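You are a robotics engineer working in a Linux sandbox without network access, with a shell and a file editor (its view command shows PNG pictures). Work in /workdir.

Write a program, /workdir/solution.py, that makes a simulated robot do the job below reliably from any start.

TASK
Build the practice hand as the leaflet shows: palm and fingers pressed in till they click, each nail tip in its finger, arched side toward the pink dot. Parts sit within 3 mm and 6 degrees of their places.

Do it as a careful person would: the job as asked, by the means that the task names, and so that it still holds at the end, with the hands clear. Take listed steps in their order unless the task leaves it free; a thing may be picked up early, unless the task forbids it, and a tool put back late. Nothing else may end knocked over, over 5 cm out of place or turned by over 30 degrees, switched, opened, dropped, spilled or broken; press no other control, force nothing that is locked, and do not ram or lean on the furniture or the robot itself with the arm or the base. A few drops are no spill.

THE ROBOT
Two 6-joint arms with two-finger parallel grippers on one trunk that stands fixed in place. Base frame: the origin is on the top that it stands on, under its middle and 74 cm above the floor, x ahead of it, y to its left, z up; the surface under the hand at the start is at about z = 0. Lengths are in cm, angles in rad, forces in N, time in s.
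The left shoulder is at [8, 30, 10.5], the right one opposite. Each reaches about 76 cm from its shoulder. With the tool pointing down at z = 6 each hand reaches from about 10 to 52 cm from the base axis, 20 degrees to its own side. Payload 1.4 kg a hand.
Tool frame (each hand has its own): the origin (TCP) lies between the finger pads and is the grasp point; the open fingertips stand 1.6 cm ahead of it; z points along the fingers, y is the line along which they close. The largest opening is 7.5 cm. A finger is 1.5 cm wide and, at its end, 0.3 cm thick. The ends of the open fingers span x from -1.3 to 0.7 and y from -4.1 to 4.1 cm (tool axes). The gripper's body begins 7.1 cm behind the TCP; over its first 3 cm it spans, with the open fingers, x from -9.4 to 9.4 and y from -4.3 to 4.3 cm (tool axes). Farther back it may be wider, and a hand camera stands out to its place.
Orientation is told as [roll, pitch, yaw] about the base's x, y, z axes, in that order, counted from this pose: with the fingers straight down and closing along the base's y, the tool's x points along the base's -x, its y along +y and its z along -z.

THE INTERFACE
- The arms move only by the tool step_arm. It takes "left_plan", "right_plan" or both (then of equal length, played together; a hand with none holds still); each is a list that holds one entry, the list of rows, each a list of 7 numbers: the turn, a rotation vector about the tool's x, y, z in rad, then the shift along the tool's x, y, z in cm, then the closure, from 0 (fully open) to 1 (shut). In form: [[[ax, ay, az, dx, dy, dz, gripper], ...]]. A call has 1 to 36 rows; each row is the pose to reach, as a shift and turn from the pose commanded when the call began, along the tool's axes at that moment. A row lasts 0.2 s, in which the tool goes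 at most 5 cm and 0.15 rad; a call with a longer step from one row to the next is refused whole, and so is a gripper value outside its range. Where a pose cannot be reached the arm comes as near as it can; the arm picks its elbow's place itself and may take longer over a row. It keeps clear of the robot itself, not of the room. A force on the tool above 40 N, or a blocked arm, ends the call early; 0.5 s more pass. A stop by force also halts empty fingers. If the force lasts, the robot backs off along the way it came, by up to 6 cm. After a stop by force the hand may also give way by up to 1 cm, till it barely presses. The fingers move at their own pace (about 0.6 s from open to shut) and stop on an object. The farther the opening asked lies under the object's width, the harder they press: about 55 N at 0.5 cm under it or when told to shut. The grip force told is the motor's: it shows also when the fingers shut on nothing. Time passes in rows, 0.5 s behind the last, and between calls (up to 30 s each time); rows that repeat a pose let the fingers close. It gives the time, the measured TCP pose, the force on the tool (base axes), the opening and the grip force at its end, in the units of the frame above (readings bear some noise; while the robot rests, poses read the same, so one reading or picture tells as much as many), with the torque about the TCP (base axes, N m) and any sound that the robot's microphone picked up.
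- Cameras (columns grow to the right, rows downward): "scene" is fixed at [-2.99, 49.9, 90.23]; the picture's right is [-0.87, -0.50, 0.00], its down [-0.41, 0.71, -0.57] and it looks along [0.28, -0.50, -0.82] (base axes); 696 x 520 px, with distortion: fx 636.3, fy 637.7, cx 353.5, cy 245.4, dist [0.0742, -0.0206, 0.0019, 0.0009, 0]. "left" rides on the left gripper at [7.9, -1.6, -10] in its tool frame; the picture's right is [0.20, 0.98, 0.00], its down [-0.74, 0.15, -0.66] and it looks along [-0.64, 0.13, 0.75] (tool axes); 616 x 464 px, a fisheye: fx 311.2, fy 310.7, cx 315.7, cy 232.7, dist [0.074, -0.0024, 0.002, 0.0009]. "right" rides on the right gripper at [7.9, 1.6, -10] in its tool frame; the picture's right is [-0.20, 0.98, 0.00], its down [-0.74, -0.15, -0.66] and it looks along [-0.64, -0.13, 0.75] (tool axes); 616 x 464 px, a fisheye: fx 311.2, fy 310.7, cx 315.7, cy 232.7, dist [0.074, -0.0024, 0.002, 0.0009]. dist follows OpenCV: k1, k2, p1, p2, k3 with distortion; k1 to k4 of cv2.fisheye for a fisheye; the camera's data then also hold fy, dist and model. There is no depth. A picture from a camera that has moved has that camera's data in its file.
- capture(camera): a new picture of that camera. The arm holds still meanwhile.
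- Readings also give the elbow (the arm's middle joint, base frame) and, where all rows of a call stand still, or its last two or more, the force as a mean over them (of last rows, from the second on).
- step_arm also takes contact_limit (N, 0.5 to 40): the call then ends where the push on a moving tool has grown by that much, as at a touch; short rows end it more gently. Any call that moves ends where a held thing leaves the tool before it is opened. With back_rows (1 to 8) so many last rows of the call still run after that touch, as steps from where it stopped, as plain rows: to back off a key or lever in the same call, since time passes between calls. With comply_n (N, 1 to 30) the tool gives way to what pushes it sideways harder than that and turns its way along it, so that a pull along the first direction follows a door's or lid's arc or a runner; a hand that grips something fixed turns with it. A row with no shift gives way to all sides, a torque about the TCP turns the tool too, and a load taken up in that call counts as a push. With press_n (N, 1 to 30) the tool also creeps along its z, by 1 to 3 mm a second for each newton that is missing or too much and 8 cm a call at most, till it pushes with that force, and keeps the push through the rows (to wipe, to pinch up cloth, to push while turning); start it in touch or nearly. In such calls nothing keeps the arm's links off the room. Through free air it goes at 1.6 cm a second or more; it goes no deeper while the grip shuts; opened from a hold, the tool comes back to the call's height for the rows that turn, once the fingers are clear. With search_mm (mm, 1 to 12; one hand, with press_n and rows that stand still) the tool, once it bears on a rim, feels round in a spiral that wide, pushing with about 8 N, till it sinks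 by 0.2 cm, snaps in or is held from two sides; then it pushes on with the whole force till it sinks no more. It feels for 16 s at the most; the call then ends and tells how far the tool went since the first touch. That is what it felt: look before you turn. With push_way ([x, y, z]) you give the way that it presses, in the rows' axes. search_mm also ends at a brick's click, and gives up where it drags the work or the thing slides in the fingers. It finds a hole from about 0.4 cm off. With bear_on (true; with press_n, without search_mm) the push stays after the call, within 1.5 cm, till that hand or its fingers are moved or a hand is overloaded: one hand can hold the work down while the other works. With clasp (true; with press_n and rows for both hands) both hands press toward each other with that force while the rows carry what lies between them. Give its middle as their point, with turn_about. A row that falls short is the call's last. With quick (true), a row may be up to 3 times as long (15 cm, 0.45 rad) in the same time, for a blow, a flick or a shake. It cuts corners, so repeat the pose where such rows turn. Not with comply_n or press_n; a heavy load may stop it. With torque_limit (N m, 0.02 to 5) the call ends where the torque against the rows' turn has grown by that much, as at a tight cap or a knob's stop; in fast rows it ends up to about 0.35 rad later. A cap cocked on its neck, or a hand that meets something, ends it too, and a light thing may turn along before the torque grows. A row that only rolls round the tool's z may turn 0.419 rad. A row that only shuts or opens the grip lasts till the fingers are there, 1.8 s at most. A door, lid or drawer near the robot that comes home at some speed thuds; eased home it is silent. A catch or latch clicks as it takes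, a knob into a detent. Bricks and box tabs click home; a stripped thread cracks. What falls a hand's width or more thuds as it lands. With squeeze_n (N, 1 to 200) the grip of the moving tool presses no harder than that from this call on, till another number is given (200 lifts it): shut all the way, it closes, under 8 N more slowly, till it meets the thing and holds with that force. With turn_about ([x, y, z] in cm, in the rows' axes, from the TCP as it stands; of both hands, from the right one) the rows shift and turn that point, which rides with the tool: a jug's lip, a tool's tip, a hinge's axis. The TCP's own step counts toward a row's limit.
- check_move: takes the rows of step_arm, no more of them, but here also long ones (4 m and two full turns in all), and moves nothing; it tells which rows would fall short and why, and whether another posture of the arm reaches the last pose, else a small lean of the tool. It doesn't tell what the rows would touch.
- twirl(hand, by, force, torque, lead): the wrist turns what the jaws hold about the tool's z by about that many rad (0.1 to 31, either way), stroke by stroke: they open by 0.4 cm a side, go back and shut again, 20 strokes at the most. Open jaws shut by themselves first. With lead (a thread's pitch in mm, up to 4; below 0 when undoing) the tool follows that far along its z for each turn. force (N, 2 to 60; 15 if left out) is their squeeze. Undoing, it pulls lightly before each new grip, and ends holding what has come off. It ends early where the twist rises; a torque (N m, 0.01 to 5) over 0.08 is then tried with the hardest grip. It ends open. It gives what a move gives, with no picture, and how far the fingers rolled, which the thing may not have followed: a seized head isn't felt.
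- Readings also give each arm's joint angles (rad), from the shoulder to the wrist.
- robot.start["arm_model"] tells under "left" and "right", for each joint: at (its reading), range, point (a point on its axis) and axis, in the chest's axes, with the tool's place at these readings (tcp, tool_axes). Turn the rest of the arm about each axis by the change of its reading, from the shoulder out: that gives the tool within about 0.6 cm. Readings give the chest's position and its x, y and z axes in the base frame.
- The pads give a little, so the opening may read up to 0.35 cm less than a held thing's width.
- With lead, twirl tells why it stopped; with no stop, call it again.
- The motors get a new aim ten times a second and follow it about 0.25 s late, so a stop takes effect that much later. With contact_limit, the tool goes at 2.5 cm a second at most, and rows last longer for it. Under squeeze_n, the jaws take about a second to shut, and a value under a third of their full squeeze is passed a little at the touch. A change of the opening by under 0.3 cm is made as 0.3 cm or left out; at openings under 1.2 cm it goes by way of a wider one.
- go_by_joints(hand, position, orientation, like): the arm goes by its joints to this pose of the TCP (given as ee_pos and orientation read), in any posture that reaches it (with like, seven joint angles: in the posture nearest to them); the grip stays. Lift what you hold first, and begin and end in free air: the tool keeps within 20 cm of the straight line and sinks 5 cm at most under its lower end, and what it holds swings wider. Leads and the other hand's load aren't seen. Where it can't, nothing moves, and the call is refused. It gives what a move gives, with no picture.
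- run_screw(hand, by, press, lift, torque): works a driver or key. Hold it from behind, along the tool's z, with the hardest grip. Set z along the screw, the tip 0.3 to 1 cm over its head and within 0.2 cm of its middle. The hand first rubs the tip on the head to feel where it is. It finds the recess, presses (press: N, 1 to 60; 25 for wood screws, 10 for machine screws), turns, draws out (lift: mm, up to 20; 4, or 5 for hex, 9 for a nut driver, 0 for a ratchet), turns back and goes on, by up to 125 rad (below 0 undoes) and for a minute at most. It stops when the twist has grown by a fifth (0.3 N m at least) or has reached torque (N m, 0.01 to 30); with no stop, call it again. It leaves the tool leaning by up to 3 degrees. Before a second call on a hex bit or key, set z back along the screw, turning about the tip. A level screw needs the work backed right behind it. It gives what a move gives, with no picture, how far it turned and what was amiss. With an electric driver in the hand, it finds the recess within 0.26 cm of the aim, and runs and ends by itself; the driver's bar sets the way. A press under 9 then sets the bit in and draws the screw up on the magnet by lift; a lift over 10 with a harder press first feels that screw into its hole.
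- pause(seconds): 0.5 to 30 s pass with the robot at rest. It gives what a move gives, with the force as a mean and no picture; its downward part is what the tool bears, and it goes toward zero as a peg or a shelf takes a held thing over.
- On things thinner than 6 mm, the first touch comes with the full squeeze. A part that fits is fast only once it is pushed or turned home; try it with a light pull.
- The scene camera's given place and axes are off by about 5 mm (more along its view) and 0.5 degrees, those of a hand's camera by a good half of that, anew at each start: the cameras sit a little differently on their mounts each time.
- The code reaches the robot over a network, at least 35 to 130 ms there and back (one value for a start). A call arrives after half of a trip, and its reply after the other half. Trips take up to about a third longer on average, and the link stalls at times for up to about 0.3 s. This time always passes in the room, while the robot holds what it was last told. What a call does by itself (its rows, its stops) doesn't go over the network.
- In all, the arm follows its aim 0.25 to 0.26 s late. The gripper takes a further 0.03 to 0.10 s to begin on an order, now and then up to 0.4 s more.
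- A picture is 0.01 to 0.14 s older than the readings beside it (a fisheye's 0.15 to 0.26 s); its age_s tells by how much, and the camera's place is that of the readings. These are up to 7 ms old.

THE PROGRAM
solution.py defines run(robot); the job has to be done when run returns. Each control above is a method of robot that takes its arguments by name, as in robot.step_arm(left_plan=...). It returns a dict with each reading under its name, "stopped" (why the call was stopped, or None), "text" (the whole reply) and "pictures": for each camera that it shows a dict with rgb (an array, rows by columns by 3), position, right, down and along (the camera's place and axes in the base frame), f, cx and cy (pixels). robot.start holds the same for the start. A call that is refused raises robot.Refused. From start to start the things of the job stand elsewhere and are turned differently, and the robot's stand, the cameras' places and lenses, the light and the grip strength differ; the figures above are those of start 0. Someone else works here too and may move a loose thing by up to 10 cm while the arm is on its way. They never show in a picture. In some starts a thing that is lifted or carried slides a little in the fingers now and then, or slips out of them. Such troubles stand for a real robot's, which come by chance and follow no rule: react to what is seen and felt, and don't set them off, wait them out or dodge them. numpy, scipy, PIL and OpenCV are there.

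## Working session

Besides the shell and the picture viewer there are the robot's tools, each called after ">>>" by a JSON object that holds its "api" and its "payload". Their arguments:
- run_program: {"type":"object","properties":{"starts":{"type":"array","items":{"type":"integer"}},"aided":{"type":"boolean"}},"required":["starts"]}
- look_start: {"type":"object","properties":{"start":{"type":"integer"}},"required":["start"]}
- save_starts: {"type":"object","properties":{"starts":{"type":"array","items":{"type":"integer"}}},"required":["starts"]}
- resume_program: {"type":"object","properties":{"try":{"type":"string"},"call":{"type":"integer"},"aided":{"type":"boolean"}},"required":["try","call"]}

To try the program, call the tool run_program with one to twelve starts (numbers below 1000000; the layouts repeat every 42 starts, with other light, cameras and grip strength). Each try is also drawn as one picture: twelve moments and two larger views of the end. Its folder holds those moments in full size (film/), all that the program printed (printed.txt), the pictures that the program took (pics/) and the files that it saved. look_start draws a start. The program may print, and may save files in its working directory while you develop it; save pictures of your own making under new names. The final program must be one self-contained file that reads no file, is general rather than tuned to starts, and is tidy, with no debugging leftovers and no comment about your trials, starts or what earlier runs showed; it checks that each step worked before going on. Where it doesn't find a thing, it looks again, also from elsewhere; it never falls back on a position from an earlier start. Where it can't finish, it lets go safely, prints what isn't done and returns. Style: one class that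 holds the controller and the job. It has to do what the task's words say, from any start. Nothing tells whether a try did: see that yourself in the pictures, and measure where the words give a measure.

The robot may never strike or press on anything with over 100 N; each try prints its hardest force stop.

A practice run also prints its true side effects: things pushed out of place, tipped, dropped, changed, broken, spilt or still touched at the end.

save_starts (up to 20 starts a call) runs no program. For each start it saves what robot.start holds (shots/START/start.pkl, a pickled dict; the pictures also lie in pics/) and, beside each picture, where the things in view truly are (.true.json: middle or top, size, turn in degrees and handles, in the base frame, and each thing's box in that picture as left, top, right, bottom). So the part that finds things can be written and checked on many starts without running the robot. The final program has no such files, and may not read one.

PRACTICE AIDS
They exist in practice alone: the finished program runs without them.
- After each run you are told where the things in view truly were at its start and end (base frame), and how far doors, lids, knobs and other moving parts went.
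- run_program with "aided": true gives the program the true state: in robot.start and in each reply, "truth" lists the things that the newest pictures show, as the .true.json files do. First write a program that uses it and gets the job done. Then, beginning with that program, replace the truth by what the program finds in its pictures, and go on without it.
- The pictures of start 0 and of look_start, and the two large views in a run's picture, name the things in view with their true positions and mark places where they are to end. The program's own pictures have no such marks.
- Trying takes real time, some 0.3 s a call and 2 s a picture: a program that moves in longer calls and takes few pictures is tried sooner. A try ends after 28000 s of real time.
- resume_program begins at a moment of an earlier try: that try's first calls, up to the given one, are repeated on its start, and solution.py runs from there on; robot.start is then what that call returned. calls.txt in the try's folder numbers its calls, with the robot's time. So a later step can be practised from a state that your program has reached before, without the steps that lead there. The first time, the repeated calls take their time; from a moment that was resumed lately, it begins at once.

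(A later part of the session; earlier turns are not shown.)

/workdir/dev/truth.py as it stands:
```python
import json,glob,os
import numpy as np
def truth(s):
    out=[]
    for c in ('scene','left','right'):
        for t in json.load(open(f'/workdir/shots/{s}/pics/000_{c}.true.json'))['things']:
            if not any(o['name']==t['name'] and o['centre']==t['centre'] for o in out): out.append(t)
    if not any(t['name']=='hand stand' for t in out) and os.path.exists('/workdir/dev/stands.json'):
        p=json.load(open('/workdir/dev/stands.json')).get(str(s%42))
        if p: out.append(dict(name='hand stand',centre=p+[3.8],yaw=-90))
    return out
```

```bash
cd /workdir/dev; cat p70_hands.py
```

```text
    # ------------------------------------------------------------ taking and handing over

    def close_in(self, arm, part, hold):
        """Brings the jaws to a hold on a part, by sight."""
        def tool(back=0.0):
            return self.where(part) @ hold.T @ shift(0, 0, -back)

        subject = part.parent if self.is_rack(part.parent) else part
        eyes = [arm, part.parent] if self.is_arm(part.parent) else [arm]
        self.ready_jaws(arm, hold.opening)
        self.travel(arm, self.joints_for(arm, tool(4)), [self.joints_for(arm, tool())])
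        if not (self.study(eyes, subject, self.family(part), SLIGHT)
                and (self.shows(part) or self.recognise(self.fit.pics, part, self.family(part), UNSEATED, [JARRED] * 12))):
            subject.sure = False
            raise Trouble(f"the {part.name} isn't where it was")
        subject.sure = True
        self.check_roll(subject)
        if self.room(arm, self.joints_for(arm, tool()), [part]) < -0.25:
            raise Trouble(f"no room for the jaws at the {part.name}")
        flip, trim = pose(rx(np.pi)), np.zeros(3)
        run = self.run_up(arm, tool(2.2) @ flip, flip, oval(1, 1, 0, count=600))
        for start, back, near, strokes in ((3.2, 2.2, 0.4, 3), (2.2, 0, 0.2, 4)):
            for _ in range(strokes):
                if not self.peck(arm, np.array([tool(start), tool(back)]) @ shift(*trim), run):
                    self.shunned.append((arm, tool()))
                self.settle()
                miss = app(inv(tool(back)), self.where(arm)[:3, 3])
                print('   close_in miss', back, miss * 10)  # DEV
                if hold.flat and not back:
                    miss[2] -= np.clip(miss[2], -0.3, 0)
                blocked = not back and miss[2] < -0.5
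                trim -= 0.75 * miss * [1, 1, not blocked]
                if norm(miss) < near and abs(miss @ tool()[2, :3]) < 0.7 * near or norm(miss) > 3 or blocked and norm(miss[:2]) < 0.3:
                    break
            if norm(miss) > 1.75 * near:
                for thing in [subject] + self.racks_near(self.where(part)):
                    thing.sure = False
                self.glide(arm, tool(4))
                raise Trouble(f"the jaws don't get to the {part.name}")

    def grasp(self, arm, part, hold):
        T = inv(self.where(arm)) @ self.where(part)
        arm.closure = 1.0
        for squeeze, rows in ((5, 7), (hold.squeeze, 3)):
            self.play({arm.name: [arm.aim] * rows}, squeeze_n=squeeze)
        print('   grasp width', arm.opening, hold.width)  # DEV
        if not max(hold.width - 0.7, EMPTY) < arm.opening < hold.width + 0.4:
            (part.parent or part).sure = False
            self.release(arm, hold.opening)
            raise Trouble(f"the jaws didn't close on the {part.name}")
        self.put(part, arm, shift(0, -app(T, hold.point)[1], 0) @ T, IN_SEAT)
        self.loosen(part, self.in_hand(part))
        arm.held, arm.hold = part, hold

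    def release(self, arm, opening):
        """Opens the jaws and draws them back."""
        arm.held = arm.hold = None
        self.set_jaws(arm, opening)
        self.glide(arm, self.where(arm) @ shift(0, 0, -4))

    @staticmethod
    def in_hand(part, slide=1, pivot=1, twisted=1):
        """How far a held part may have slid, pivoted and twisted between the pads."""
        into = adjoint(inv(part.T) @ shift(0.05, 0, 0.85))
        return into @ np.diag(np.square([0.15 * slide, 0.08, 0.15 * slide, 0.045 * twisted, 0.09 * pivot, 0.045 * twisted])) @ into.T

    def check_held(self, eyes, part, about=()):
        """Sees how a part sits in the jaws, where it may have slid; a nail held flat shows only to the other hand."""
        if part.parent.hold.width < 0.5 and len(eyes) == 1:
            return
        wider = [self.in_hand(part, 2, 4, 1), self.in_hand(part, 3, 2, 4)] * 14
        if not self.study(eyes, part, about, self.in_hand(part), wider):
            part.unseen += 1
            self.things["stand"].sure &= not about
            raise Trouble(f"the {part.name} doesn't show in the jaws")
        part.unseen = 0
        self.check_roll(part)

    def comes_along(self, arm, rack):
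        """Lifts the held part a little, and tells whether it has jammed in its rack, which then rises with it."""
        family = self.family(rack)
        self.study([arm], rack, family, SLIGHT)
        start, slot = self.where(arm), (inv(rack.T) @ self.where(arm.held))[:3, 3] * [1, 1, 0]
        self.glide(arm, shift(0, 0, 0.65) @ start, pace=0.1)
        self.settle()
        pics, memory, merits, into = [self.capture(arm.name)], self.memory(), [], adjoint(shift(*slot))
        for rise in (0, (self.where(arm) - start)[2, 3]):
            self.reframe(rack, shift(0, 0, rise))
            self.loosen(rack, into @ np.diag(np.square([0.1, 0.1, 0.01, 0.05 * rise, 0.1 * rise, 0.015])) @ into.T)
            fit = self.match(pics, family)
            merits.append(sum(item.count * item.score for item in fit.items) - 0.5 * fit.strain)
            self.seen(pics, fit, rack, 'j%.2f' % rise)  # DEV
            self.recall(memory)
        print('   jam', np.round(merits))  # DEV
        return merits[1] > merits[0] + 10

    def pick(self, arm, part, hold):
        place, source = SEATS[part.name], part.parent
        rise = 0.4 + (place.depth if source is self.things[place.base] else PEG)
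        part.missed += 1
        self.close_in(arm, part, hold)
        self.grasp(arm, part, hold)
        start = self.where(arm)
        if self.is_rack(source) and self.comes_along(arm, source):
            self.glide(arm, start, pace=0.1)
            self.put(part, source, RACKED[part.name][1], IN_SEAT)
            source.sure = False
            self.release(arm, hold.opening)
            raise Trouble(f"the {part.name} jams in its rack")
        part.clicked, part.pushed, part.unseen, part.missed = False, 0, 0, 0
        self.glide(arm, shift(0, 0, rise) @ start, pace=0.1)
        self.glide(arm, shift(0, 0, 2) @ self.where(arm))
        self.check_held([arm], part)

    def present_hold(self, arm):
        return SimpleNamespace(**dict(vars(arm.hold), T=inv(arm.held.T)))

    def hand_over(self, giver, plan):
        part, taker = giver.held, self.other(giver)
        self.travel(giver, self.joints_for(giver, plan.place @ plan.given.T))
        self.check_held([giver], part)
        self.close_in(taker, part, plan.taken)
        self.grasp(taker, part, plan.taken)
        self.release(giver, plan.given.opening)
        self.check_held([taker, giver], part)

    def lay_down(self, arm):
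        """Sets the held part down on a free spot of the table."""
        part, hold = arm.held, self.present_hold(arm)
        for slant in (0.0, 0.3, 1.2):
            rest = self.resting_place(arm, part, hold, slant)
            if rest is not None:
                break
        else:
            raise Trouble(f"no way to set the {part.name} down")
        self.travel(arm, self.joints_for(arm, shift(0, 0, 4) @ rest @ hold.T))
        self.glide(arm, shift(0, 0, -0.3) @ rest @ hold.T, pace=0.12)
        self.settle()
        rest[:2, 3] = self.where(part)[:2, 3]
        self.lay_found(part, rest, 0.4, 0.05)
        part.sure = False
        if slant or part.unseen:
            self.lose(part)
        self.release(arm, hold.opening)

    def shove(self, part):
        """Pushes a part that can't be taken as it lies."""
        plan, part.missed = part.parent is None and self.plan_shove(part), 0
        if not plan:
            raise Trouble(f"no way to take the {part.name}", 3)
        print('shove', plan.arm.name, '%.1f' % plan.cost, plan.stroke, fmt(twist(inv(self.where(part)) @ plan.after)))  # DEV
        self.close_in(plan.arm, part, plan.hold)
        start = shift(0, 0, -0.3 * plan.hold.flat) @ self.where(plan.arm)
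        end = shift(*plan.stroke) @ start
        self.lay_found(part, plan.after, 1.0, 0.2)
        part.sure = False
        self.glide(plan.arm, start, end, pace=0.12)
        self.glide(plan.arm, shift(*-unit(plan.stroke)) @ end, shift(*(4 * Z - unit(plan.stroke))) @ end)
        self.ready_jaws(plan.arm, FULL_OPENING)

    # ------------------------------------------------------------ seating

    def run_up(self, arm, top, held, aside):
        """A joint motion to lead into a stroke down the z of `top`, so that no joint sticks or turns back in it."""
        ends = self.joints_for(arm, top @ np.array([np.eye(4), shift(0, 0, -1)]) @ held)
        offsets = self.rng.uniform(-1, 1, (600, 6)) * [0.25, 0.25, 0.5, 0.04, 0.04, 0.06]
        offsets[:, :3] += 0.55 * aside + 1.3 * Z
        runs, slope = ends[0] - self.joints_for(arm, top @ nudge(offsets) @ held), ends[1] - ends[0]
        along = np.where(abs(slope) > 0.003, runs * np.sign(slope), abs(runs))
        merit = np.minimum(along / [0.012, 0.02, 0.02, 0.02, 0.02, 0.02], 1).sum(1)
        merit += 100 * np.minimum(margin(ends[0] - runs) - 0.02, 0) + 8 * np.minimum(self.room(arm, ends[0] - runs) - 0.4, 0)
        return runs[merit.argmax()]

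    def peck(self, arm, tools, run):
        """One smooth stroke through two tool poses, after drawing back by the run-up."""
        lag = np.where(run < 0, *self.lags(arm, arm.q))
        top, bottom = self.joints_for(arm, tools, lag)
        back = np.linspace(arm.q, top, 3)[1:].tolist() + np.linspace(top, top - run, 4)[1:].tolist()
        stroke = np.linspace(top, bottom, max(5, int(3.5 * norm(tools[1, :3, 3] - tools[0, :3, 3]))))[1:]
        rows = np.vstack([back, top - run, np.linspace(top - run, top, 7)[1:], stroke, bottom])
        return self.play({arm.name: np.vstack([self.led(arm, rows[:6]), rows[6:] + lag])})

    def offset(self, part):
        return twist(inv(self.seat_pose(part)) @ self.where(part))

    def is_in(self, part):
        offset = self.offset(part)
        return offset[2] < SEATS[part.name].depth - 0.3 and norm(offset[:2]) < 0.33

    def is_askew(self, part):
        """Whether a part stands in its seat in a way that pressing doesn't mend."""
        return abs(self.offset(part)[5]) > 0.5

    def wriggle(self, arm, part):
        """Bears lightly on a part that has caught the rim of its seat, and turns it to and fro till it slips in."""
        start = self.where(part)
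        give = self.pushing(arm, arm.q, start[:3, 3], -3 * Z)
        for before, after in zip((0, 1, -1, 2, -2, 3), (1, -1, 2, -2, 3, -3)):
            tools = start @ pose(rz(0.05 * np.linspace(before, after, 5)[1:])) @ inv(part.T)
            self.play({arm.name: np.clip(self.led(arm, self.joints_for(arm, tools)) + give, LOW, HIGH)})
            print('   wriggle', after, fmt(self.offset(part) - SEATS[part.name].depth * np.eye(6)[2]))  # DEV
            if self.is_in(part) or norm(self.offset(part)[:2]) > 0.3:
                break

    def square_up(self, arm, part):
        """Turns a part that stands in its seat to the middle of its play."""
        turned = pose(rz(-np.clip(self.offset(part)[5], -0.05, 0.05) * np.linspace(0.25, 1, 4)))
        self.follow({arm.name: self.joints_for(arm, self.where(part) @ turned @ inv(part.T))}, 0.12, learn=False)
        print('   square', fmt(self.offset(part)))  # DEV

    def enter(self, arm, part, eyes):
        """Pecks at a seat till the part is in its mouth, correcting by sight after each stroke."""
        place, trim, aloft = SEATS[part.name], np.zeros(6), True
        about = self.family(self.things[place.base])
        mouth = shift(0, 0, place.depth)
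        run = self.run_up(arm, self.seat_pose(part) @ mouth, inv(part.T), place.aside)
        for attempt in range(10):
            heights, front = ((0.8, 0.4), 2 * place.lean) if aloft else ((0.25, -0.65), 0)
            around = 0.05 * np.sqrt(max(attempt - 3, 0)) * (rz(2.4 * attempt) @ X)
            frames = self.seat_pose(part) @ mouth @ pose(None, np.outer(heights, Z) - front * Y + around)
            self.peck(arm, frames @ nudge(trim) @ shift(0, 0 if aloft else place.lean, 0) @ inv(part.T), run)
            self.settle()
            miss = twist(inv(frames[1]) @ self.where(part))
            self.recognise([self.capture(eye.name) for eye in eyes], part, about, self.in_hand(part))
            offset = self.offset(part) - twist(mouth)
            print('   peck', attempt, 'miss', fmt(miss), 'off', fmt(offset))  # DEV
            if not aloft and not self.is_in(part) and offset[2] < -0.06 and norm(offset[:2]) < 0.15:
                self.wriggle(arm, part)
            if self.is_in(part):
                return
            if offset[2] > (1.6 if aloft else 0.6) or norm(trim[:3]) > 2.5 or (aloft and attempt == 3):
                break
            trim -= 0.7 * miss * (1 if aloft else np.array([1, 1, 0, 0, 0, 0.5]))
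            aloft &= norm(miss[:3]) > 0.5
        self.glide(arm, shift(0, 0, 2.5) @ self.where(arm))
        self.things["stand"].sure &= place.base != "stand"
        raise Trouble(f"the {part.name} doesn't go into its place")

    def press(self, arm, tool, point, forces):
        """Bears down on a point in ever harder pulses, till a click is heard or the tool slides past its due pose."""
        q, self.sounds = self.joints_for(arm, tool), []
        give, most = self.pushing(arm, q, point, -Z), LONGEST_LEAD / self.compliance(arm, q, point)
        for force in np.unique(np.minimum(forces, most)):
            pulse = np.r_[np.arange(2, force - 2, 3.5), force, force - 1, force, np.arange(force - 3, 2, -4.5), 2, 2]
            whole = self.play({arm.name: np.clip(q + pulse[:, None] * give, LOW, HIGH)})
            print('   press %.0f' % force, 'c %.2f' % (24 / most), (self.where(arm) - tool)[:3, 3] * 10, self.sounds)  # DEV
            if "snap" in self.sounds or not whole or (tool - self.where(arm))[2, 3] > 0.45:
                break

    def clicked(self):
        return [sound for sound in self.sounds if sound != "thud"][-1:] == ["snap"]

    def insert(self, arm):
        part, other = arm.held, self.other(arm)
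        place = SEATS[part.name]
        base = self.things[place.base]
        turned = part.kind.turns[self.place_costs(arm, part, [self.present_hold(arm)]).argmin()]
        self.reframe(part, inv(turned))

        def tool(height, aside=0.0, yaw=0.0):
            return self.seat_pose(part) @ pose(rz(yaw), height * Z + aside * place.aside) @ inv(part.T)

        way = self.joints_for(arm, np.array([tool(place.depth + 2.3, 1.5), tool(place.depth), tool(0), tool(0) @ shift(0, 0, -4)]))
        self.travel(arm, way[0], way)
        mouth = self.seat_pose(part) @ shift(0, 0, place.depth)
        points = app(mouth, np.stack(grid([-0.6, 0.6], [-0.5], [0.1, 0.8, 1.5]), -1))
        own = unit((tool(place.depth) @ self.cameras[arm.name].T)[:3, 3] - mouth[:3, 3])
        for reach in ((11, 20), (20, 28)):
            if self.watch(other, points, reach, (0.15, 0.9), [part], self.arm_balls(arm, way),
                          lambda ways: norm(np.cross(ways, own)) - 0.5 * ways @ mouth[:3, 1]):
                break
        eyes, about = [arm, other], self.family(base)
        self.check_held(eyes, part, about)
        if not self.shows(base):
            self.things["stand"].sure = False
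            raise Trouble(f"the {base.name} isn't where it was")
        self.glide(arm, tool(place.depth + 1.5, 0.5))
        self.sounds, part.maybe_seated = [], True
        self.enter(arm, part, eyes)
        for attempt in range(3):
            height, yaw = self.offset(part)[[2, 5]]
            ease = 0.2 * (attempt > 0 and height < place.depth - 0.8)
            self.follow({arm.name: self.line(arm, tool(height + ease, 0, yaw), tool(-0.3, 0, yaw))}, 0.12, learn=False)
            self.study(eyes, part, about, self.in_hand(part))
            print('   down', fmt(self.offset(part)))  # DEV
            if self.offset(part)[2] < 0.4:
                break
        height = self.offset(part)[2]
        if not self.is_in(part) or (part.kind.tamps and height > 0.4):
            self.glide(arm, shift(0, 0, place.depth + 2 - height) @ self.where(arm))
            raise Trouble(f"the {part.name} doesn't slide into its place")
        if abs(self.offset(part)[5]) > 0.017 and not self.clicked() and not part.kind.tamps:
            self.square_up(arm, part)
        if place.clicks and not self.clicked():
            self.press(arm, shift(0, 0, -height) @ self.where(arm), self.seat_pose(part)[:3, 3], GRIP_FORCES)
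        self.put(part, base, place.T, UNSEATED)
        self.release(arm, arm.hold.opening)
        self.settle()
        self.judge([self.capture(eye.name) for eye in eyes], part, height)

    def judge(self, pics, part, highest):
        """Sees whether a part is in its seat, how high it stands there, and whether it is home."""
        place, heights = SEATS[part.name], np.arange(0, max(highest, 0) + 0.25, 0.35)
        base, merits = self.things[place.base], []
        for height in heights:
            self.put(part, base, place.T @ shift(0, 0, height), UNSEATED)
            merits.append(self.quality(self.match(pics, self.family(part)), part) if len(heights) > 1 else 1)
        self.put(part, base, place.T @ shift(0, 0, heights[np.argmax(merits)]), UNSEATED)
        if not self.recognise(pics, part, self.family(part), UNSEATED):
            self.lose(part)
            raise Trouble(f"the {part.name} doesn't show in its place")
        offset = self.offset(part)
        print('   released', fmt(offset), self.sounds)  # DEV
        part.sure, part.clicked = True, self.clicked() or (part.clicked and "pop" not in self.sounds)
        part.home = part.clicked if place.clicks else offset[2] < 0.15
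        part.home &= norm(offset[:3]) < 0.3 and norm(offset[3:5]) < 0.1 and (part.clicked or not self.is_askew(part))
        part.home &= not part.kind.tamps or (part.pushed > 0 and offset[3] < 0.026)
        if not part.home or part.kind.tamps:
            self.check_roll(part)
        if part.home:
            self.put(part, base, place.T, IN_SEAT)

    def inspect_seat(self, part):
        """Takes a fresh look at a part's seat, with a free hand."""
        place, seat = SEATS[part.name], self.seat_pose(part)
        family = self.family(self.things[place.base])
        pic = self.look_at(app(seat, part.kind.balls[:, :3]), (14, 24), (0.1, 0.6), family,
                           lambda ways: 1.5 * (place.lean > 0) * abs(ways @ seat[:3, 0]) - ways @ seat[:3, 1])
        if pic is None:
            raise Trouble(f"no view of the {part.name}'s place")
        self.judge([pic], part, place.depth)

    def tamp(self, arm, part, push):
        """Eases a nail back against its bed, which stands it upright and square."""
        face, held, trim = self.seat_pose(part) @ push.face, shift(0, 0, -HOVER) @ inv(push.face) @ push.T, np.zeros(3)
        run = self.run_up(arm, face @ shift(0, 0, HOVER), held, np.zeros(3))
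        for gap in (0.3, -0.15, -0.15):
            self.peck(arm, face @ pose(None, np.outer((gap + HOVER, gap), Z) + trim) @ held, run)
            self.settle()
            miss = (inv(face) @ self.where(arm) @ inv(held))[:3, 3] - gap * Z
            print('   tamp', gap, miss * 10)  # DEV
            if gap < 0 and miss[2] < 0.15:
                break
            trim -= 0.7 * miss
        self.glide(arm, face @ shift(0, 0, 0.3) @ held, pace=0.03)

    def push_home(self, part):
        """Presses with shut jaws on the top of a part that stands in its seat, or on the front of a nail that is down."""
        place, height = SEATS[part.name], self.offset(part)[2]
        pushes = part.kind.tamps if part.kind.tamps and height < 0.15 else part.kind.pushes
        costs = {hand: self.push_costs(arm, part, pushes) for hand, arm in self.arms.items()}
        arm = self.arms[min(costs, key=lambda hand: costs[hand].min())]
        if not np.isfinite(costs[arm.name].min()):
            part.pushed, part.sure = part.pushed + 1, False
            raise Trouble(f"no way to press on the {part.name}")
        push = pushes[costs[arm.name].argmin()]
        print('   push', arm.name, '%.1f' % costs[arm.name].min(), push.T[:3, 2], push.T[:3, 0])  # DEV
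        self.close_in(arm, part, push)
        part.pushed, part.sure, face = part.pushed + 1, False, self.where(part) @ push.face
        if pushes is part.kind.tamps:
            self.tamp(arm, part, push)
        else:
            tool = shift(0, 0, -HOVER - height) @ self.where(part) @ push.T
            self.follow({arm.name: self.line(arm, tool)}, 0.1, learn=False)
            self.press(arm, tool, face[:3, 3], TOP_FORCES if place.clicks else (4,))
        clear = shift(*1.5 * face[:3, 2]) @ self.where(arm)
        self.glide(arm, clear, clear @ shift(0, 0, -3))
        self.inspect_seat(part)
```

```bash
cd /workdir/dev; cat p80_job.py; cat p57_find.py
```

```text
    # ------------------------------------------------------------ the job

    def advance(self, part):
        """Does the next thing that brings a part nearer to its place."""
        if not self.things["stand"].sure:
            return self.locate(self.things["stand"])
        if self.is_arm(part.parent):
            arm, hold = part.parent, self.present_hold(part.parent)
            if part.unseen >= 3:
                return self.lay_down(arm)
            cost = self.place_costs(arm, part, [hold]).min()
            plan = cost > 5.5 and self.plan_handover(arm, part, [hold], np.zeros(1))
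            print('held %.1f' % cost, plan and '%.1f' % plan.cost)  # DEV
            if plan and plan.cost < cost:
                self.shunned.append((arm, self.seat_pose(part) @ hold.T))
                return self.hand_over(arm, plan)
            return self.insert(arm) if cost < 9 else self.lay_down(arm)
        base = self.things[SEATS[part.name].base]
        if part.parent is base and not part.sure:
            return self.inspect_seat(part)
        if part.parent is base and (part.clicked or (part.pushed < 3 and not self.is_askew(part))):
            return self.push_home(part)
        if not self.is_found(part) and part.maybe_seated:
            part.maybe_seated = False
            return self.inspect_seat(part)
        if part.parent is not base and not (self.is_found(part) and (part.parent or part).sure):
            self.locate(part)
        for rack in self.racks_near(self.where(part)) if part.fell else ():
            if not rack.sure:
                self.locate(rack)
        choice = self.choose_pick(part)
        if choice.hold is None or (part.missed >= 3 and part.parent is None):
            return self.shove(part)
        print('pick', part.name, choice.arm.name, '%.1f' % choice.cost, 'tool z', choice.hold.T[:3, 2], 'y', choice.hold.T[:3, 1])  # DEV
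        return self.pick(choice.arm, part, choice.hold)

    def mount(self, part):
        """Works on a part till it is home or the tries are used up."""
        tries, self.sounds, self.shunned = TRIES, [], []
        while tries > 0 and not part.home:
            tries -= 1
            try:
                self.advance(part)
            except Trouble as trouble:
                print(f"{part.name}: {trouble}")
                tries -= trouble.weight - 1
                self.shunned += [(arm, self.where(arm)) for arm in self.arms.values()]
        self.checkpoint(part.name)  # DEV
        if not part.home:
            self.stand_clear()

    def finish(self, step):
        """Mounts the parts of a step; one that resists is tried again after the others."""
        parts = [self.things[name] for name in step]
        for part in parts * 2:
            if not part.home:
                self.mount(part)
        for part in parts:
            if not part.home:
                raise Trouble(f"the {part.name} couldn't be put in its place")

    def stand_clear(self):
        """Sets down what is still held, and takes both hands away from the work."""
        for _ in range(3):
            for arm in self.arms.values():
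                try:
                    if arm.held is not None:
                        self.lay_down(arm)
                    self.park(arm)
                except Trouble as trouble:
                    print(trouble)

    def build(self):
        try:
            self.survey()
            self.checkpoint('survey')  # DEV
            for step in STEPS:
                self.finish(step)
            for name in STEPS[-1]:  # a last look at each nail, which also shows that its finger still stands
                self.things[name].home = self.things[name].sure = False
            self.finish(STEPS[-1])
        except Trouble as trouble:
            print(trouble)
        self.stand_clear()
        missing = [name for name in SEATS if not self.things[name].home]
        print("Not done: " + ", ".join(missing) if missing else "The hand is built.")


def run(robot):
    HandBuilder(robot).build()

    # ------------------------------------------------------------ finding

    def hidden(self, pic, points, near, support=None):
        """Pixels of points, and which of them are out of sight, far off or over 14 cm from `near`."""
        eye = self.where(self.cameras[pic["name"]])
        balls = [self.arm_balls(arm, arm.q)[:JAW_BALLS if arm.name == pic["name"] else None] for arm in self.arms.values()]
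        balls += [carried(self.where(t), t.kind.balls) for t in self.found() if t is not support] + [filled(ROBOT_BODY)]
        balls = carried(inv(eye), np.vstack(balls) + [0, 0, 0, 0.35]).astype(np.float32)
        local = app(inv(eye), points).astype(np.float32)
        pixels = project(pic, local)
        hidden = ~in_picture(pic, pixels) | (local[:, 2] < 1) | (norm(local) > 2 * eye[2, 3])
        if near is not None:
            hidden |= norm((points - near)[:, :2]) > 14
        if support is not None:
            hidden |= distance(placed(support.kind.prisms, self.where(support))[0], points) > 4
        for k in np.array_split(np.flatnonzero(~hidden), 20):
            hidden[k] = behind_balls(local[k], balls)
        return pixels, hidden

    def flattened(self, pic, near, support):
        """A picture laid flat on the table or on a support's top: the height, the colours and which cells show."""
        level = 0.0 if support is None else 2 * support.kind.prisms[0].half[2]
        pixels, hidden = self.hidden(pic, np.stack(grid(TABLE_X, TABLE_Y, [level]), -1), near, support)
        shape = len(TABLE_X), len(TABLE_Y)
        return level, sample(pic["soft"], pixels.reshape(*shape, 2)), ~hidden.reshape(shape)

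    def supports(self):
        return [thing for thing in self.found() if thing.name in SUPPORTS]

    def lay_found(self, thing, T, far, turned):
        solids = [placed(support.kind.prisms, self.where(support))[0] for support in self.supports()]
        leaning = thing.fell and gap_to_prisms(carried(T, thing.kind.balls), solids) < 0.4
        self.lay(thing, T, far, turned, 0.01 if thing.kind.slot is None else 2.5 * turned, 0.15 if leaning else 0.004)
        thing.may_have_rolled, thing.arched = thing.kind.rolls, 0.0 if thing.kind.tamps else np.inf

    def toward_dot(self, pic, T):
        """Turns a pose of the stand to where its pink dot shows; None if it doesn't."""
        poses = T @ pose(rz(np.radians(range(0, 360, 3))))
        pixels = project(pic, app(inv(self.where(self.cameras[pic["name"]])) @ poses, oval(0.5, 0.9, 1.37, 0, -4.42, 8)))
        pink = (likeness(sample(pic["soft"], pixels), PINK) * in_picture(pic, pixels)).mean(1)
        return None if pink.max() < 0.4 else poses[pink.argmax() * (pink[0] < 0.6 * pink.max())]

    def check_dot(self, pic, stand):
        turned = self.toward_dot(pic, stand.T)
        if turned is not None and not np.allclose(turned, stand.T):
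            print('   dot', fmt(twist(inv(stand.T) @ turned)))  # DEV
            self.reframe(stand, inv(stand.T) @ turned)
            self.loosen(stand, 0.1 * np.eye(6)[5])

    def search(self, pic, things, near=None):
        """Looks for things on the table in a picture, all over it or within 14 cm of a point.

        Earlier finds vie with the new ones, unless the picture shows their place from near by.
        """
        self.snapshot([pic], things, near, None)  # DEV
        eye, finds = self.where(self.cameras[pic["name"]])[:3, 3], []
        before = [thing.T if thing.parent is None else None for thing in things]
        for thing in things:
            thing.T, thing.sure = None, False
        maps = [self.flattened(pic, near, support) for support in [None] + self.supports() * any(t.fell for t in things)]
        for thing, last in zip(things, before):
            if last is not None and (near is None or self.hidden(pic, app(last, thing.kind.balls[:, :3]), near)[1].mean() > 0.3):
                finds.append((thing.merit * (near is None), 1.0, thing, last))
            tried = []
            for level, colours, shown in maps if thing.fell else maps[:1]:
                signs = (evidence(colours, thing.kind.tone) * shown).astype(np.float32)
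                tried += [(score, shift(0, 0, level) @ T) for score, T in candidates(signs, thing.kind, eye - level * Z)]
            for score, T in [(score, self.toward_dot(pic, T)) for score, T in tried[:3]] if thing.name == "stand" else tried:
                if T is not None:
                    self.lay_found(thing, T, 0.3, 0.12)
                    family = self.family(thing)
                    fit = self.match([pic], family)
                    quality = np.mean([self.quality(fit, thing), self.quality(fit, *family)])
                    finds.append((score + 2 * quality, quality, thing, T @ nudge(fit.change[thing.slot])))
            thing.T = None
        for merit, quality, thing, T in sorted(finds, key=lambda find: -find[0]):
            taken = [s for other in self.found() for s in placed(other.kind.prisms, self.where(other))]
            if thing.T is None and quality > 0.58 and gap_to_prisms(carried(T, thing.kind.balls), taken) > -0.4:
                self.lay_found(thing, T, 0.4, 0.05)
                thing.merit = merit
        self.searched(pic, things, finds)  # DEV

    def search_leaflet(self, pic):
        """The leaflet is a printed sheet behind the stand; it leans back from an edge with bare table before it."""
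        self.snapshot([pic], 'leaflet')  # DEV
        light, green = np.log(pic["soft"].mean(-1) + 15), greenness(pic["soft"])
        printed = cv2.blur((abs(cv2.GaussianBlur(light, (0, 0), 2.5) - light) > 0.1).astype(np.float32), (31, 31))
        signs = np.dstack([(1 - green) * np.clip(15 * printed - 0.3, -0.3, 1) - green, green]).astype(np.float32)
        x, up = grid(np.linspace(-20, 20, 7), [0.8, 4, 9, 15])
        sheet = np.c_[x, np.outer(up, [np.sin(0.47), np.cos(0.47)])]
        border = np.vstack([np.c_[np.linspace(-21, 21, 12), np.full(12, -1.0), np.zeros(12)],
                            [[x, y, 0] for x in (-22.5, 22.5) for y in (0, 1, 2)]])
        into, best = inv(self.where(self.cameras[pic["name"]])), np.array([0, 19, 0])
        for spans, counts in (([48, 15, 0.45], (49, 31, 19)), ([2, 1.5, 0.06], (11, 11, 11))):
            places = best + np.stack(grid(*[np.linspace(-span, span, n) for span, n in zip(spans, counts)]), -1)
            poses, scores = self.things["stand"].T @ pose(rz(places[:, 2]), places * [1, 1, 0]), 0
            for layer, points in enumerate((sheet, border)):
                pixels = project(pic, app(into @ poses, points))
                scores = scores + (sample(signs, pixels)[..., layer] * in_picture(pic, pixels)).mean(1)
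            scores *= unit(inv(into @ poses)[:, :3, 3]) @ rx(-0.47) @ Y < -0.4
            best = places[scores.argmax()]
        return scores.max(), poses[scores.argmax()]

    def find_leaflet(self):
        best = (0.0, self.things["stand"].T @ shift(20, 20, 0))
        for arm in [self.arms["right"], self.arms["left"]] * 2:
            points = app(best[1], np.stack(grid([-23, -10, 10, 23], [0], [0, 10]), -1))
            if self.watch(arm, points, (32, 48), (0.3, 0.9), prefer=lambda ways: -ways @ best[1][:3, 1]):
                self.settle()
                pic = self.capture(arm.name)
                best = max(best, self.search_leaflet(pic), key=lambda find: find[0])
                self.leaflet_seen(pic, best)  # DEV
            self.park(arm)
            if best[0] > 1.6:
                break
        if best[0] > 1.2:
            self.lay(self.things["leaflet"], best[1], 1.0, 0.04)
            self.unseen = [s for s in self.unseen if s is not LEAFLET_ZONE]

    def look_at(self, points, reach, dips, ignore=(), prefer=None):
        """A picture of some points by the nearest free hand that can see them; None if none can."""
        for arm in sorted(self.arms.values(), key=lambda arm: norm(points.mean(0) - shoulder(arm.name))):
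            if arm.held is None:
                self.park(self.other(arm))
                self.ready_jaws(arm, max(arm.opening, 3.0))
                if self.watch(arm, points, reach, dips, ignore, prefer=prefer):
                    self.settle()
                    return self.capture(arm.name)
        return None

    def hunt(self, things, first):
        """Looks over the table from one place after another, beginning near a point, till things are found."""
        spots = sorted(np.stack(grid([14.0, 34, 54], [-36.0, -12, 12, 36], [0]), -1), key=lambda spot: norm(spot - first))
        views = [(first * [1, 1, 0], 10, 26)] + [(first * [1, 1, 0], 5, 17)] * 2 * things[0].fell
        for spot, radius, far in views + [(spot, 10, 26) for spot in spots] + views + [(spot, 10, 22) for spot in spots]:
            missing = [thing for thing in things if thing.T is None]
            pic = missing and self.look_at(spot + oval(radius, radius, 0, count=8), (far, far + 10), (0.8, 1.5))
            missing += [t for t in self.found() if t.parent is None and not t.sure and t.kind.tone != GREY
                        and any(t.kind.tone == lost.kind.tone for lost in missing)]
            for group in ([t for t in missing if not t.kind.holds], [t for t in missing if t.kind.holds]):
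                if pic and group:
                    self.search(pic, group)

    def confirm(self, pic, part):
        """Whether a picture shows a part, and the rack that it may stand in, where they are thought to be."""
        if not self.is_found(part):
            return False
        family = self.family(part)
        if part.parent is None:
            return self.recognise([pic], part, family, SLIGHT)
        self.check_way(pic, part.parent)
        return self.recognise([pic], part.parent, family, SLIGHT) and self.recognise([pic], part, family, SLIGHT, [JARRED] * 12)

    def locate(self, part):
        """Makes sure of a part's place from near by, and hunts for it if it isn't there."""
        for attempt in range(6):
            root = part.parent or part
            if not self.is_found(root):
                self.hunt([root], root.last)
            if not self.is_found(root):
                break
            root.last = self.where(root)[:3, 3]
            T, by_its_end = self.where(part), part is root and bool(part.kind.tamps)
            points = np.vstack([app(self.where(thing), thing.kind.balls[:, :3]) for thing in [part] + self.family(part) * (part is not root)])
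            pic = self.look_at(points, (16 - 3 * by_its_end, 24 + 3 * attempt), (0.6, 1.4) if part is root else (0.35, 0.8),
                               self.family(part), lambda ways: by_its_end * (2 * abs(ways @ T[:3, 2]) - 0.3 * ways @ T[:3, 2]))
            if pic is None:
                continue
            if part is root or not self.confirm(pic, part):
                twins = [t for t in self.things.values() if t.parent is None and t is not root and t.kind.slot is not None]
                self.search(pic, [root] + twins * (root.kind.slot is not None), root.last)
                if not self.confirm(pic, part):
                    if attempt >= 2 and part is not root and self.is_found(part):
                        self.lose(part)
                    continue
            root.sure = True
            return self.check_roll(part)
        if part.T is None and part.name in RACKED:  # the next try looks in its rack once more
            rack, T = RACKED[part.name]
            self.put(part, self.things[rack], T, IN_SEAT)
            part.parent.sure = False
        raise Trouble(f"the {part.name} wasn't found", 5)

    def calibrate_arm(self, arm):
        """Learns an arm's errors by looking at the stand from several sides."""
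        stand, sides = self.things["stand"], []
        for _ in range(9):
            points = app(self.where(stand), np.vstack([oval(6, 6, 1, count=8), [[0, 0, 7], [0, -4.4, 1.5]]]))
            if len(sides) < 5 and self.watch(arm, points, (20, 30), (0.5, 1.4), [stand], prefer=lambda ways: 2 * np.min(
                    [norm(ways - side) for side in sides or [-Z]], 0)):
                self.settle()
                pic = self.capture(arm.name)
                self.snapshot([pic], stand, [], 'cal'); self.shots += 1  # DEV
                fit = self.match([pic], [stand])
                self.correct(fit.change)
                again = self.match([pic], [stand], fit.change)
                print('   cal', arm.name, '%.2f %.0f' % (self.quality(again, stand), again.strain))  # DEV
                if self.quality(again, stand) > 0.6:
                    self.accept(again)
                    self.check_dot(pic, stand)
                    sides.append(unit(self.where(self.cameras[arm.name])[:3, 3] - points.mean(0)))
                else:
                    self.correct(-fit.change)
        self.park(arm)

    def survey(self):
        """Calibrates the cameras and the arms, and finds all the things."""
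        for hand in SIDE:
            self.balance(self.develop(hand, self.lenses[hand]))
        self.follow({hand: np.vstack([self.line(arm, shift(-3, 0, 5) @ self.where(arm)), self.rest_postures(arm)[0]])
                     for hand, arm in self.arms.items()})
        self.calibrate_cameras()
        stand = self.things["stand"]
        self.hunt([stand], np.array([32.0, 8, 0]))
        if stand.T is None:
            raise Trouble("the stand wasn't found")
        self.lay(stand, stand.T, 2.5, 0.08)
        self.unseen = [LOW_THINGS, LEAFLET_ZONE, *placed([BACK_WALL], stand.T)]
        for arm in self.arms.values():
            self.park(self.other(arm))
            self.calibrate_arm(arm)
        stand.sure = True
        self.find_leaflet()
        self.hunt([thing for thing in self.things.values() if thing.parent is None and thing.name != "leaflet"], stand.T[:3, 3])
        self.unseen = [s for s in self.unseen if s is not LOW_THINGS]
```

```bash
cd /workdir/dev; cat ed.py; cat whole.py; cat b_drop.py; cat dev.py | head -150
```

```text
def sub(f,a,b,n=1):
    f='/workdir/dev/'+f; s=open(f).read(); assert s.count(a)>=1,(f,a); open(f,'w').write(s.replace(a,b) if n==0 else s.replace(a,b,n))
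def cut(f,a,b,new):
    "replace from the start of a up to the start of b (None: the end)"
    f='/workdir/dev/'+f; s=open(f).read(); i=s.index(a); j=len(s) if b is None else s.index(b,i); open(f,'w').write(s[:i]+new+s[j:])
import sys; sys.path.insert(0,'/workdir/dev')
from dev import *
def job(robot):
    s=Dev(Counter(robot)); s.build(); s.verdict()
def run(robot):
    quiet(lambda: job(robot),8)
import sys; sys.path.insert(0,'/workdir/dev')
from dev import *
class B(Dev):
    dropped=(); which=lambda s,n:'nail' in n
    def pick(s,arm,part,hold):
        Dev.pick(s,arm,part,hold)
        if part.name in s.dropped or not s.which(part.name): return
        s.dropped+=(part.name,); r=np.random.default_rng(start_no()*7+len(s.dropped))
        for _ in range(200):
            T=shift(*r.uniform([-5,-5,0],[5,5,9])+r.uniform(0,0.8)*(s.where(s.things['stand'])-s.where(arm))[:3,3]*[1,1,0])@s.where(arm)@pose(rexp(r.normal(0,0.2,3))); q=s.joints_for(arm,T)
            if margin(q)>0.1 and s.room(arm,q)>1.5: break
        s.travel(arm,q); s.lose(part); arm.held=arm.hold=None; s.set_jaws(arm,min(arm.opening+1.5,7.5)); s.settle()
        raise Trouble('DROPPED')
def job(robot):
    s=B(Counter(robot)); s.survey(); s.checkpoint('survey')
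    for name in ['purple nail','yellow nail','teal nail']:
        s.mount(s.things[name])
        s.stand_clear(); s.robot.capture(camera='scene'); t=s.robot.true[name+' tip'][0]; f=s.robot.true['finger rack'][0]
        print('RES',name,s.things[name].home,t['centre'],t['yaw']-f['yaw'],t['tilt'],'t',s.reply['time'])
def run(robot): quiet(lambda: job(robot),0)
from lib import *
from truth import truth
def truth_things(tr):
    "name -> world pose, in my frames"
    out={}; R=lambda t:rz(t['yaw']*d2r); med=[]
    for t in tr:
        n=t['name']; c=np.array(t['centre'],float); flat=pose(R(t),[c[0],c[1],0])
        if n=='hand stand': out['stand']=flat
        elif 'leaflet' in n: out['leaflet']=flat@shift(0,-9.65,0)
        elif 'rack' in n or n=='wrist piece': out[n]=flat
        elif n=='wrist cuff': out['cuff']=flat
        elif n=='palm': out[n]=pose(R(t)@rx(1.655),c)@shift(1.3,0,-4)
        elif n=='thumb': out[n]=pose(R(t)@rx(86*d2r)@rz(.18),c)@shift(.55,0,-2.2)
        elif n=='short finger': out[n]=pose(R(t)@rx(-np.pi/2),c)@shift(0,0,-2.2)
        elif 'nail' in n and 'tip rack' not in out: out['tip rack']=flat@shift(-3.4*(list(NAIL_TONES).index(n.split()[0])-2),0,0)
    return out
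KID={id(k):n for n,k in KINDS.items()}
class Pick(pickle.Pickler):
    def persistent_id(s,o): return KID.get(id(o))
class Unpick(pickle.Unpickler):
    def persistent_load(s,n): return KINDS[n]
def snap(run,n,cls=None):
    d,P,args=Unpick(open(rundir(run)+f'/s{int(n):03d}.pkl','rb')).load(); cls=cls or Quiet; s=cls.__new__(cls); vars(s).update(d); s.snapping=False
    for t in s.things.values(): vars(t).setdefault('missed',0)
    pics=[s.develop(p['name'],dict(p,rgb=cv2.imdecode(p['png'],1))) for p in P]; s.lenses={h:pics[0] for h in SIDE}; return s,pics,args
class Counter:
    def __init__(s,robot,n=0): s.r=robot; s.n=n; s.start=robot.start; s.Refused=robot.Refused; s.true={}
    def __getattr__(s,k):
        f=getattr(s.r,k)
        def g(**kw):
            s.n+=1; r=f(**kw)
            for n in {t['name'] for t in r.get('truth') or ()}: s.true[n]=[t for t in r['truth'] if t['name']==n]
            new={x:r[x] for x in r if x not in s.start and x not in('truth','pictures','text','taken') and 'mean' not in x and 'joints allow' not in x and 'so far' not in x}
            if new or r.get('stopped'): print('      !',s.n,k,r.get('stopped'),new)
            return r
        return g
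class Dev(HandBuilder):
    n=0
    def save_pic(s,pic,tag,**kw):
        d={k:v for k,v in pic.items() if k not in('soft','items','balls')}; cam=s.cameras[pic['name']]
        d.update(tag=tag,eye=s.where(cam),mount=cam.T,gains=s.gains[pic['name']],arms={h:dict(q=a.q,aim=a.aim,opening=a.opening,T=s.where(a)) for h,a in s.arms.items()},things={t.name:s.where(t) for t in s.found()},time=s.reply['time'],**kw)
        pickle.dump(d,open(f'p{s.n:03d}.pkl','wb')); s.n+=1
    shots=0
    def snapshot(s,pics,*args):
        if pics[0] is None or not s.snapping: return
        d={k:v for k,v in vars(s).items() if k not in('robot','fit','lenses','reply')}
        P=[dict({k:v for k,v in p.items() if k not in('soft','items','balls','rgb')},png=cv2.imencode('.png',p['rgb'])[1]) for p in pics]
        with open(f's{s.shots+1:03d}.pkl','wb') as f: Pick(f).dump((d,P,args))
    snapping=True
    def seen(s,pics,fit,body,attempt):
        q=s.quality(fit,body); s.shots+=1
        print(f'      look {s.shots} {body.name[:6]} q{q:.2f} try{attempt} strain {fit.strain:.0f}',' '.join(f'{i.pic["name"][0]}:{i.body.name[:4]}{i.score*100:.0f}/{i.count}' for i in fit.items if i.count>15))
        ims=[]
        for p in pics:
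            c=project(p,app(inv(s.where(s.cameras[p['name']]))@s.where(body),body.kind.mesh.corners)); m=(c.max(0)+c.min(0))/2; r=max((c.max(0)-c.min(0)).max()*0.6,55)
            m=np.clip(m,r if r<230 else 230,[616-min(r,230),464-min(r,230)])
            ims.append(draw(p,fit.items,400,np.r_[m-r,m+r],f'{s.shots} {p["name"]}',rad=10))
        cv2.imwrite(f'l{s.shots:03d}.jpg',sheet(ims,2))
    def overlay(s,pic,text):
        s.shots+=1; items=[i for i in s.stage(pic) if not s.is_arm(i.body)]; cv2.imwrite(f'l{s.shots:03d}.jpg',draw(pic,items,616,[0,0,616,464],f'{s.shots} {text}',rad=8))
    def searched(s,pic,things,finds):
        s.overlay(pic,'search'); out=[]
        for t in things:
            f=sorted([x[:2] for x in finds if x[2] is t])[::-1]
            if f: out.append(t.name[:5]+('+' if t.T is not None else '-')+','.join('%.1f/%.0f'%(a,b*100) for a,b in f[:2]))
        print(f'      search {s.shots}',' '.join(out))
    def leaflet_seen(s,pic,best):
        t=s.things['leaflet']; t.T=best[1]; s.overlay(pic,'leaflet'); t.T=None; print(f'      leaflet {s.shots} {best[0]:.2f}')
    def compare(s,tr):
        W=truth_things(tr); out=[]
        for n,t in s.things.items():
            if t.parent is not None: continue
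            if t.T is None: out.append(n[:5]+':LOST')
            elif n in W:
                c=t.kind.mesh.corners.mean(0); out.append('%s:%.1f,%.0f'%(n[:5],norm(app(t.T,c)-app(W[n],c)),min(norm(rlog((inv(W[n])@t.T@M)[:3,:3])) for M in t.kind.turns)/d2r))
        print('errors',' '.join(out))
    def from_truth(s,tr):
        W=truth_things(tr)
        s.unseen=[]
        for n,k in KINDS.items():
            if n in W: s.lay(s.things[n],W[n],0.3,0.04)
        for n,(rack,T) in RACKED.items():
            if rack in W: s.put(s.things[n],s.things[rack],T,IN_SEAT)
    def checkpoint(s,tag):
        d={k:v for k,v in vars(s).items() if k not in('robot','fit')}; d['calls']=s.robot.n; f=open(f'c_{tag.replace(" ","_")}.pkl','wb'); Pick(f).dump(d); f.close(); print(f'== checkpoint {tag}: call {s.robot.n} t={s.reply["time"]:.0f}',flush=True)
        if tag=='survey': s.compare(truth(start_no()%42))
        elif tag in SEATS and s.robot.true: print('   TRUE',tag,s.true_offset(tag),'stand',s.robot.true['hand stand'][0]['centre'][:2],s.robot.true['hand stand'][0]['yaw'])
    def true_offset(s,n,raw=False):
        T=truth_things(s.robot.true['hand stand'])['stand']; name={'cuff':'wrist cuff','index finger':'medium finger','ring finger':'medium finger','middle finger':'long finger'}.get(n,n+' tip'*('nail' in n))
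        seat=lambda n: np.eye(4) if n=='stand' else seat(SEATS[n].base)@SEATS[n].T
        c=KINDS[n].mesh.corners; c=app(seat(n),(c.max(0)+c.min(0))/2)
        if name not in s.robot.true: return '?'
        t=min(s.robot.true[name],key=lambda t:norm(app(inv(T),t['centre'])-c)); yaw=t['yaw']-s.robot.true['hand stand'][0]['yaw']
        v=np.r_[10*(app(inv(T),t['centre'])-c),(yaw+90)%180-90 if n in('cuff','wrist piece') else (yaw+180)%360-180,min(t['tilt'],180-t['tilt']) if n in('cuff','wrist piece') else t['tilt']]
        return v if raw else '%.0f,%.0f,%.0f/%.0f/%.0f'%tuple(v)
    def verdict(s):
        s.robot.capture(camera='scene'); print(' END',' '.join(n[:3]+':'+s.true_offset(n) for n in SEATS))
        V={n:s.true_offset(n,True) for n in SEATS}; print('ODD',' '.join(n[:3]+':'+s.true_offset(n) for n,v in V.items() if isinstance(v,str) or norm(v[:3])>1.9 or abs(v[3])>3 or v[4]>1))
    @classmethod
    def restore(c,robot,run,tag):
        s=c.__new__(c); d=Unpick(open(rundir(run)+f'/c_{tag.replace(" ","_")}.pkl','rb')).load(); s.robot=Counter(robot,d.pop('calls')); vars(s).update(d)
        for t in s.things.values(): t.kind=KINDS[t.name]
        return s
class Quiet(Dev):
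    def seen(s,pics,fit,body,attempt): s.last=(s.quality(fit,body),attempt,fit)
    def searched(s,pic,things,finds): s.finds=finds
def start_no(): return int(os.getcwd().split('start')[-1])
def quiet(f,keep=14):
    "full log to log.txt, only the gist to stdout"
    import contextlib,traceback
    with open('log.txt','w',buffering=1) as o, contextlib.redirect_stdout(o):
        try: f()
        except Exception: traceback.print_exc(file=o)
    L=open('log.txt').read().splitlines()
    print('\n'.join([l[:110] for l in L if not l.startswith((' ','==','pick','held','errors','shove','R '))][-max(keep,1):]))
```

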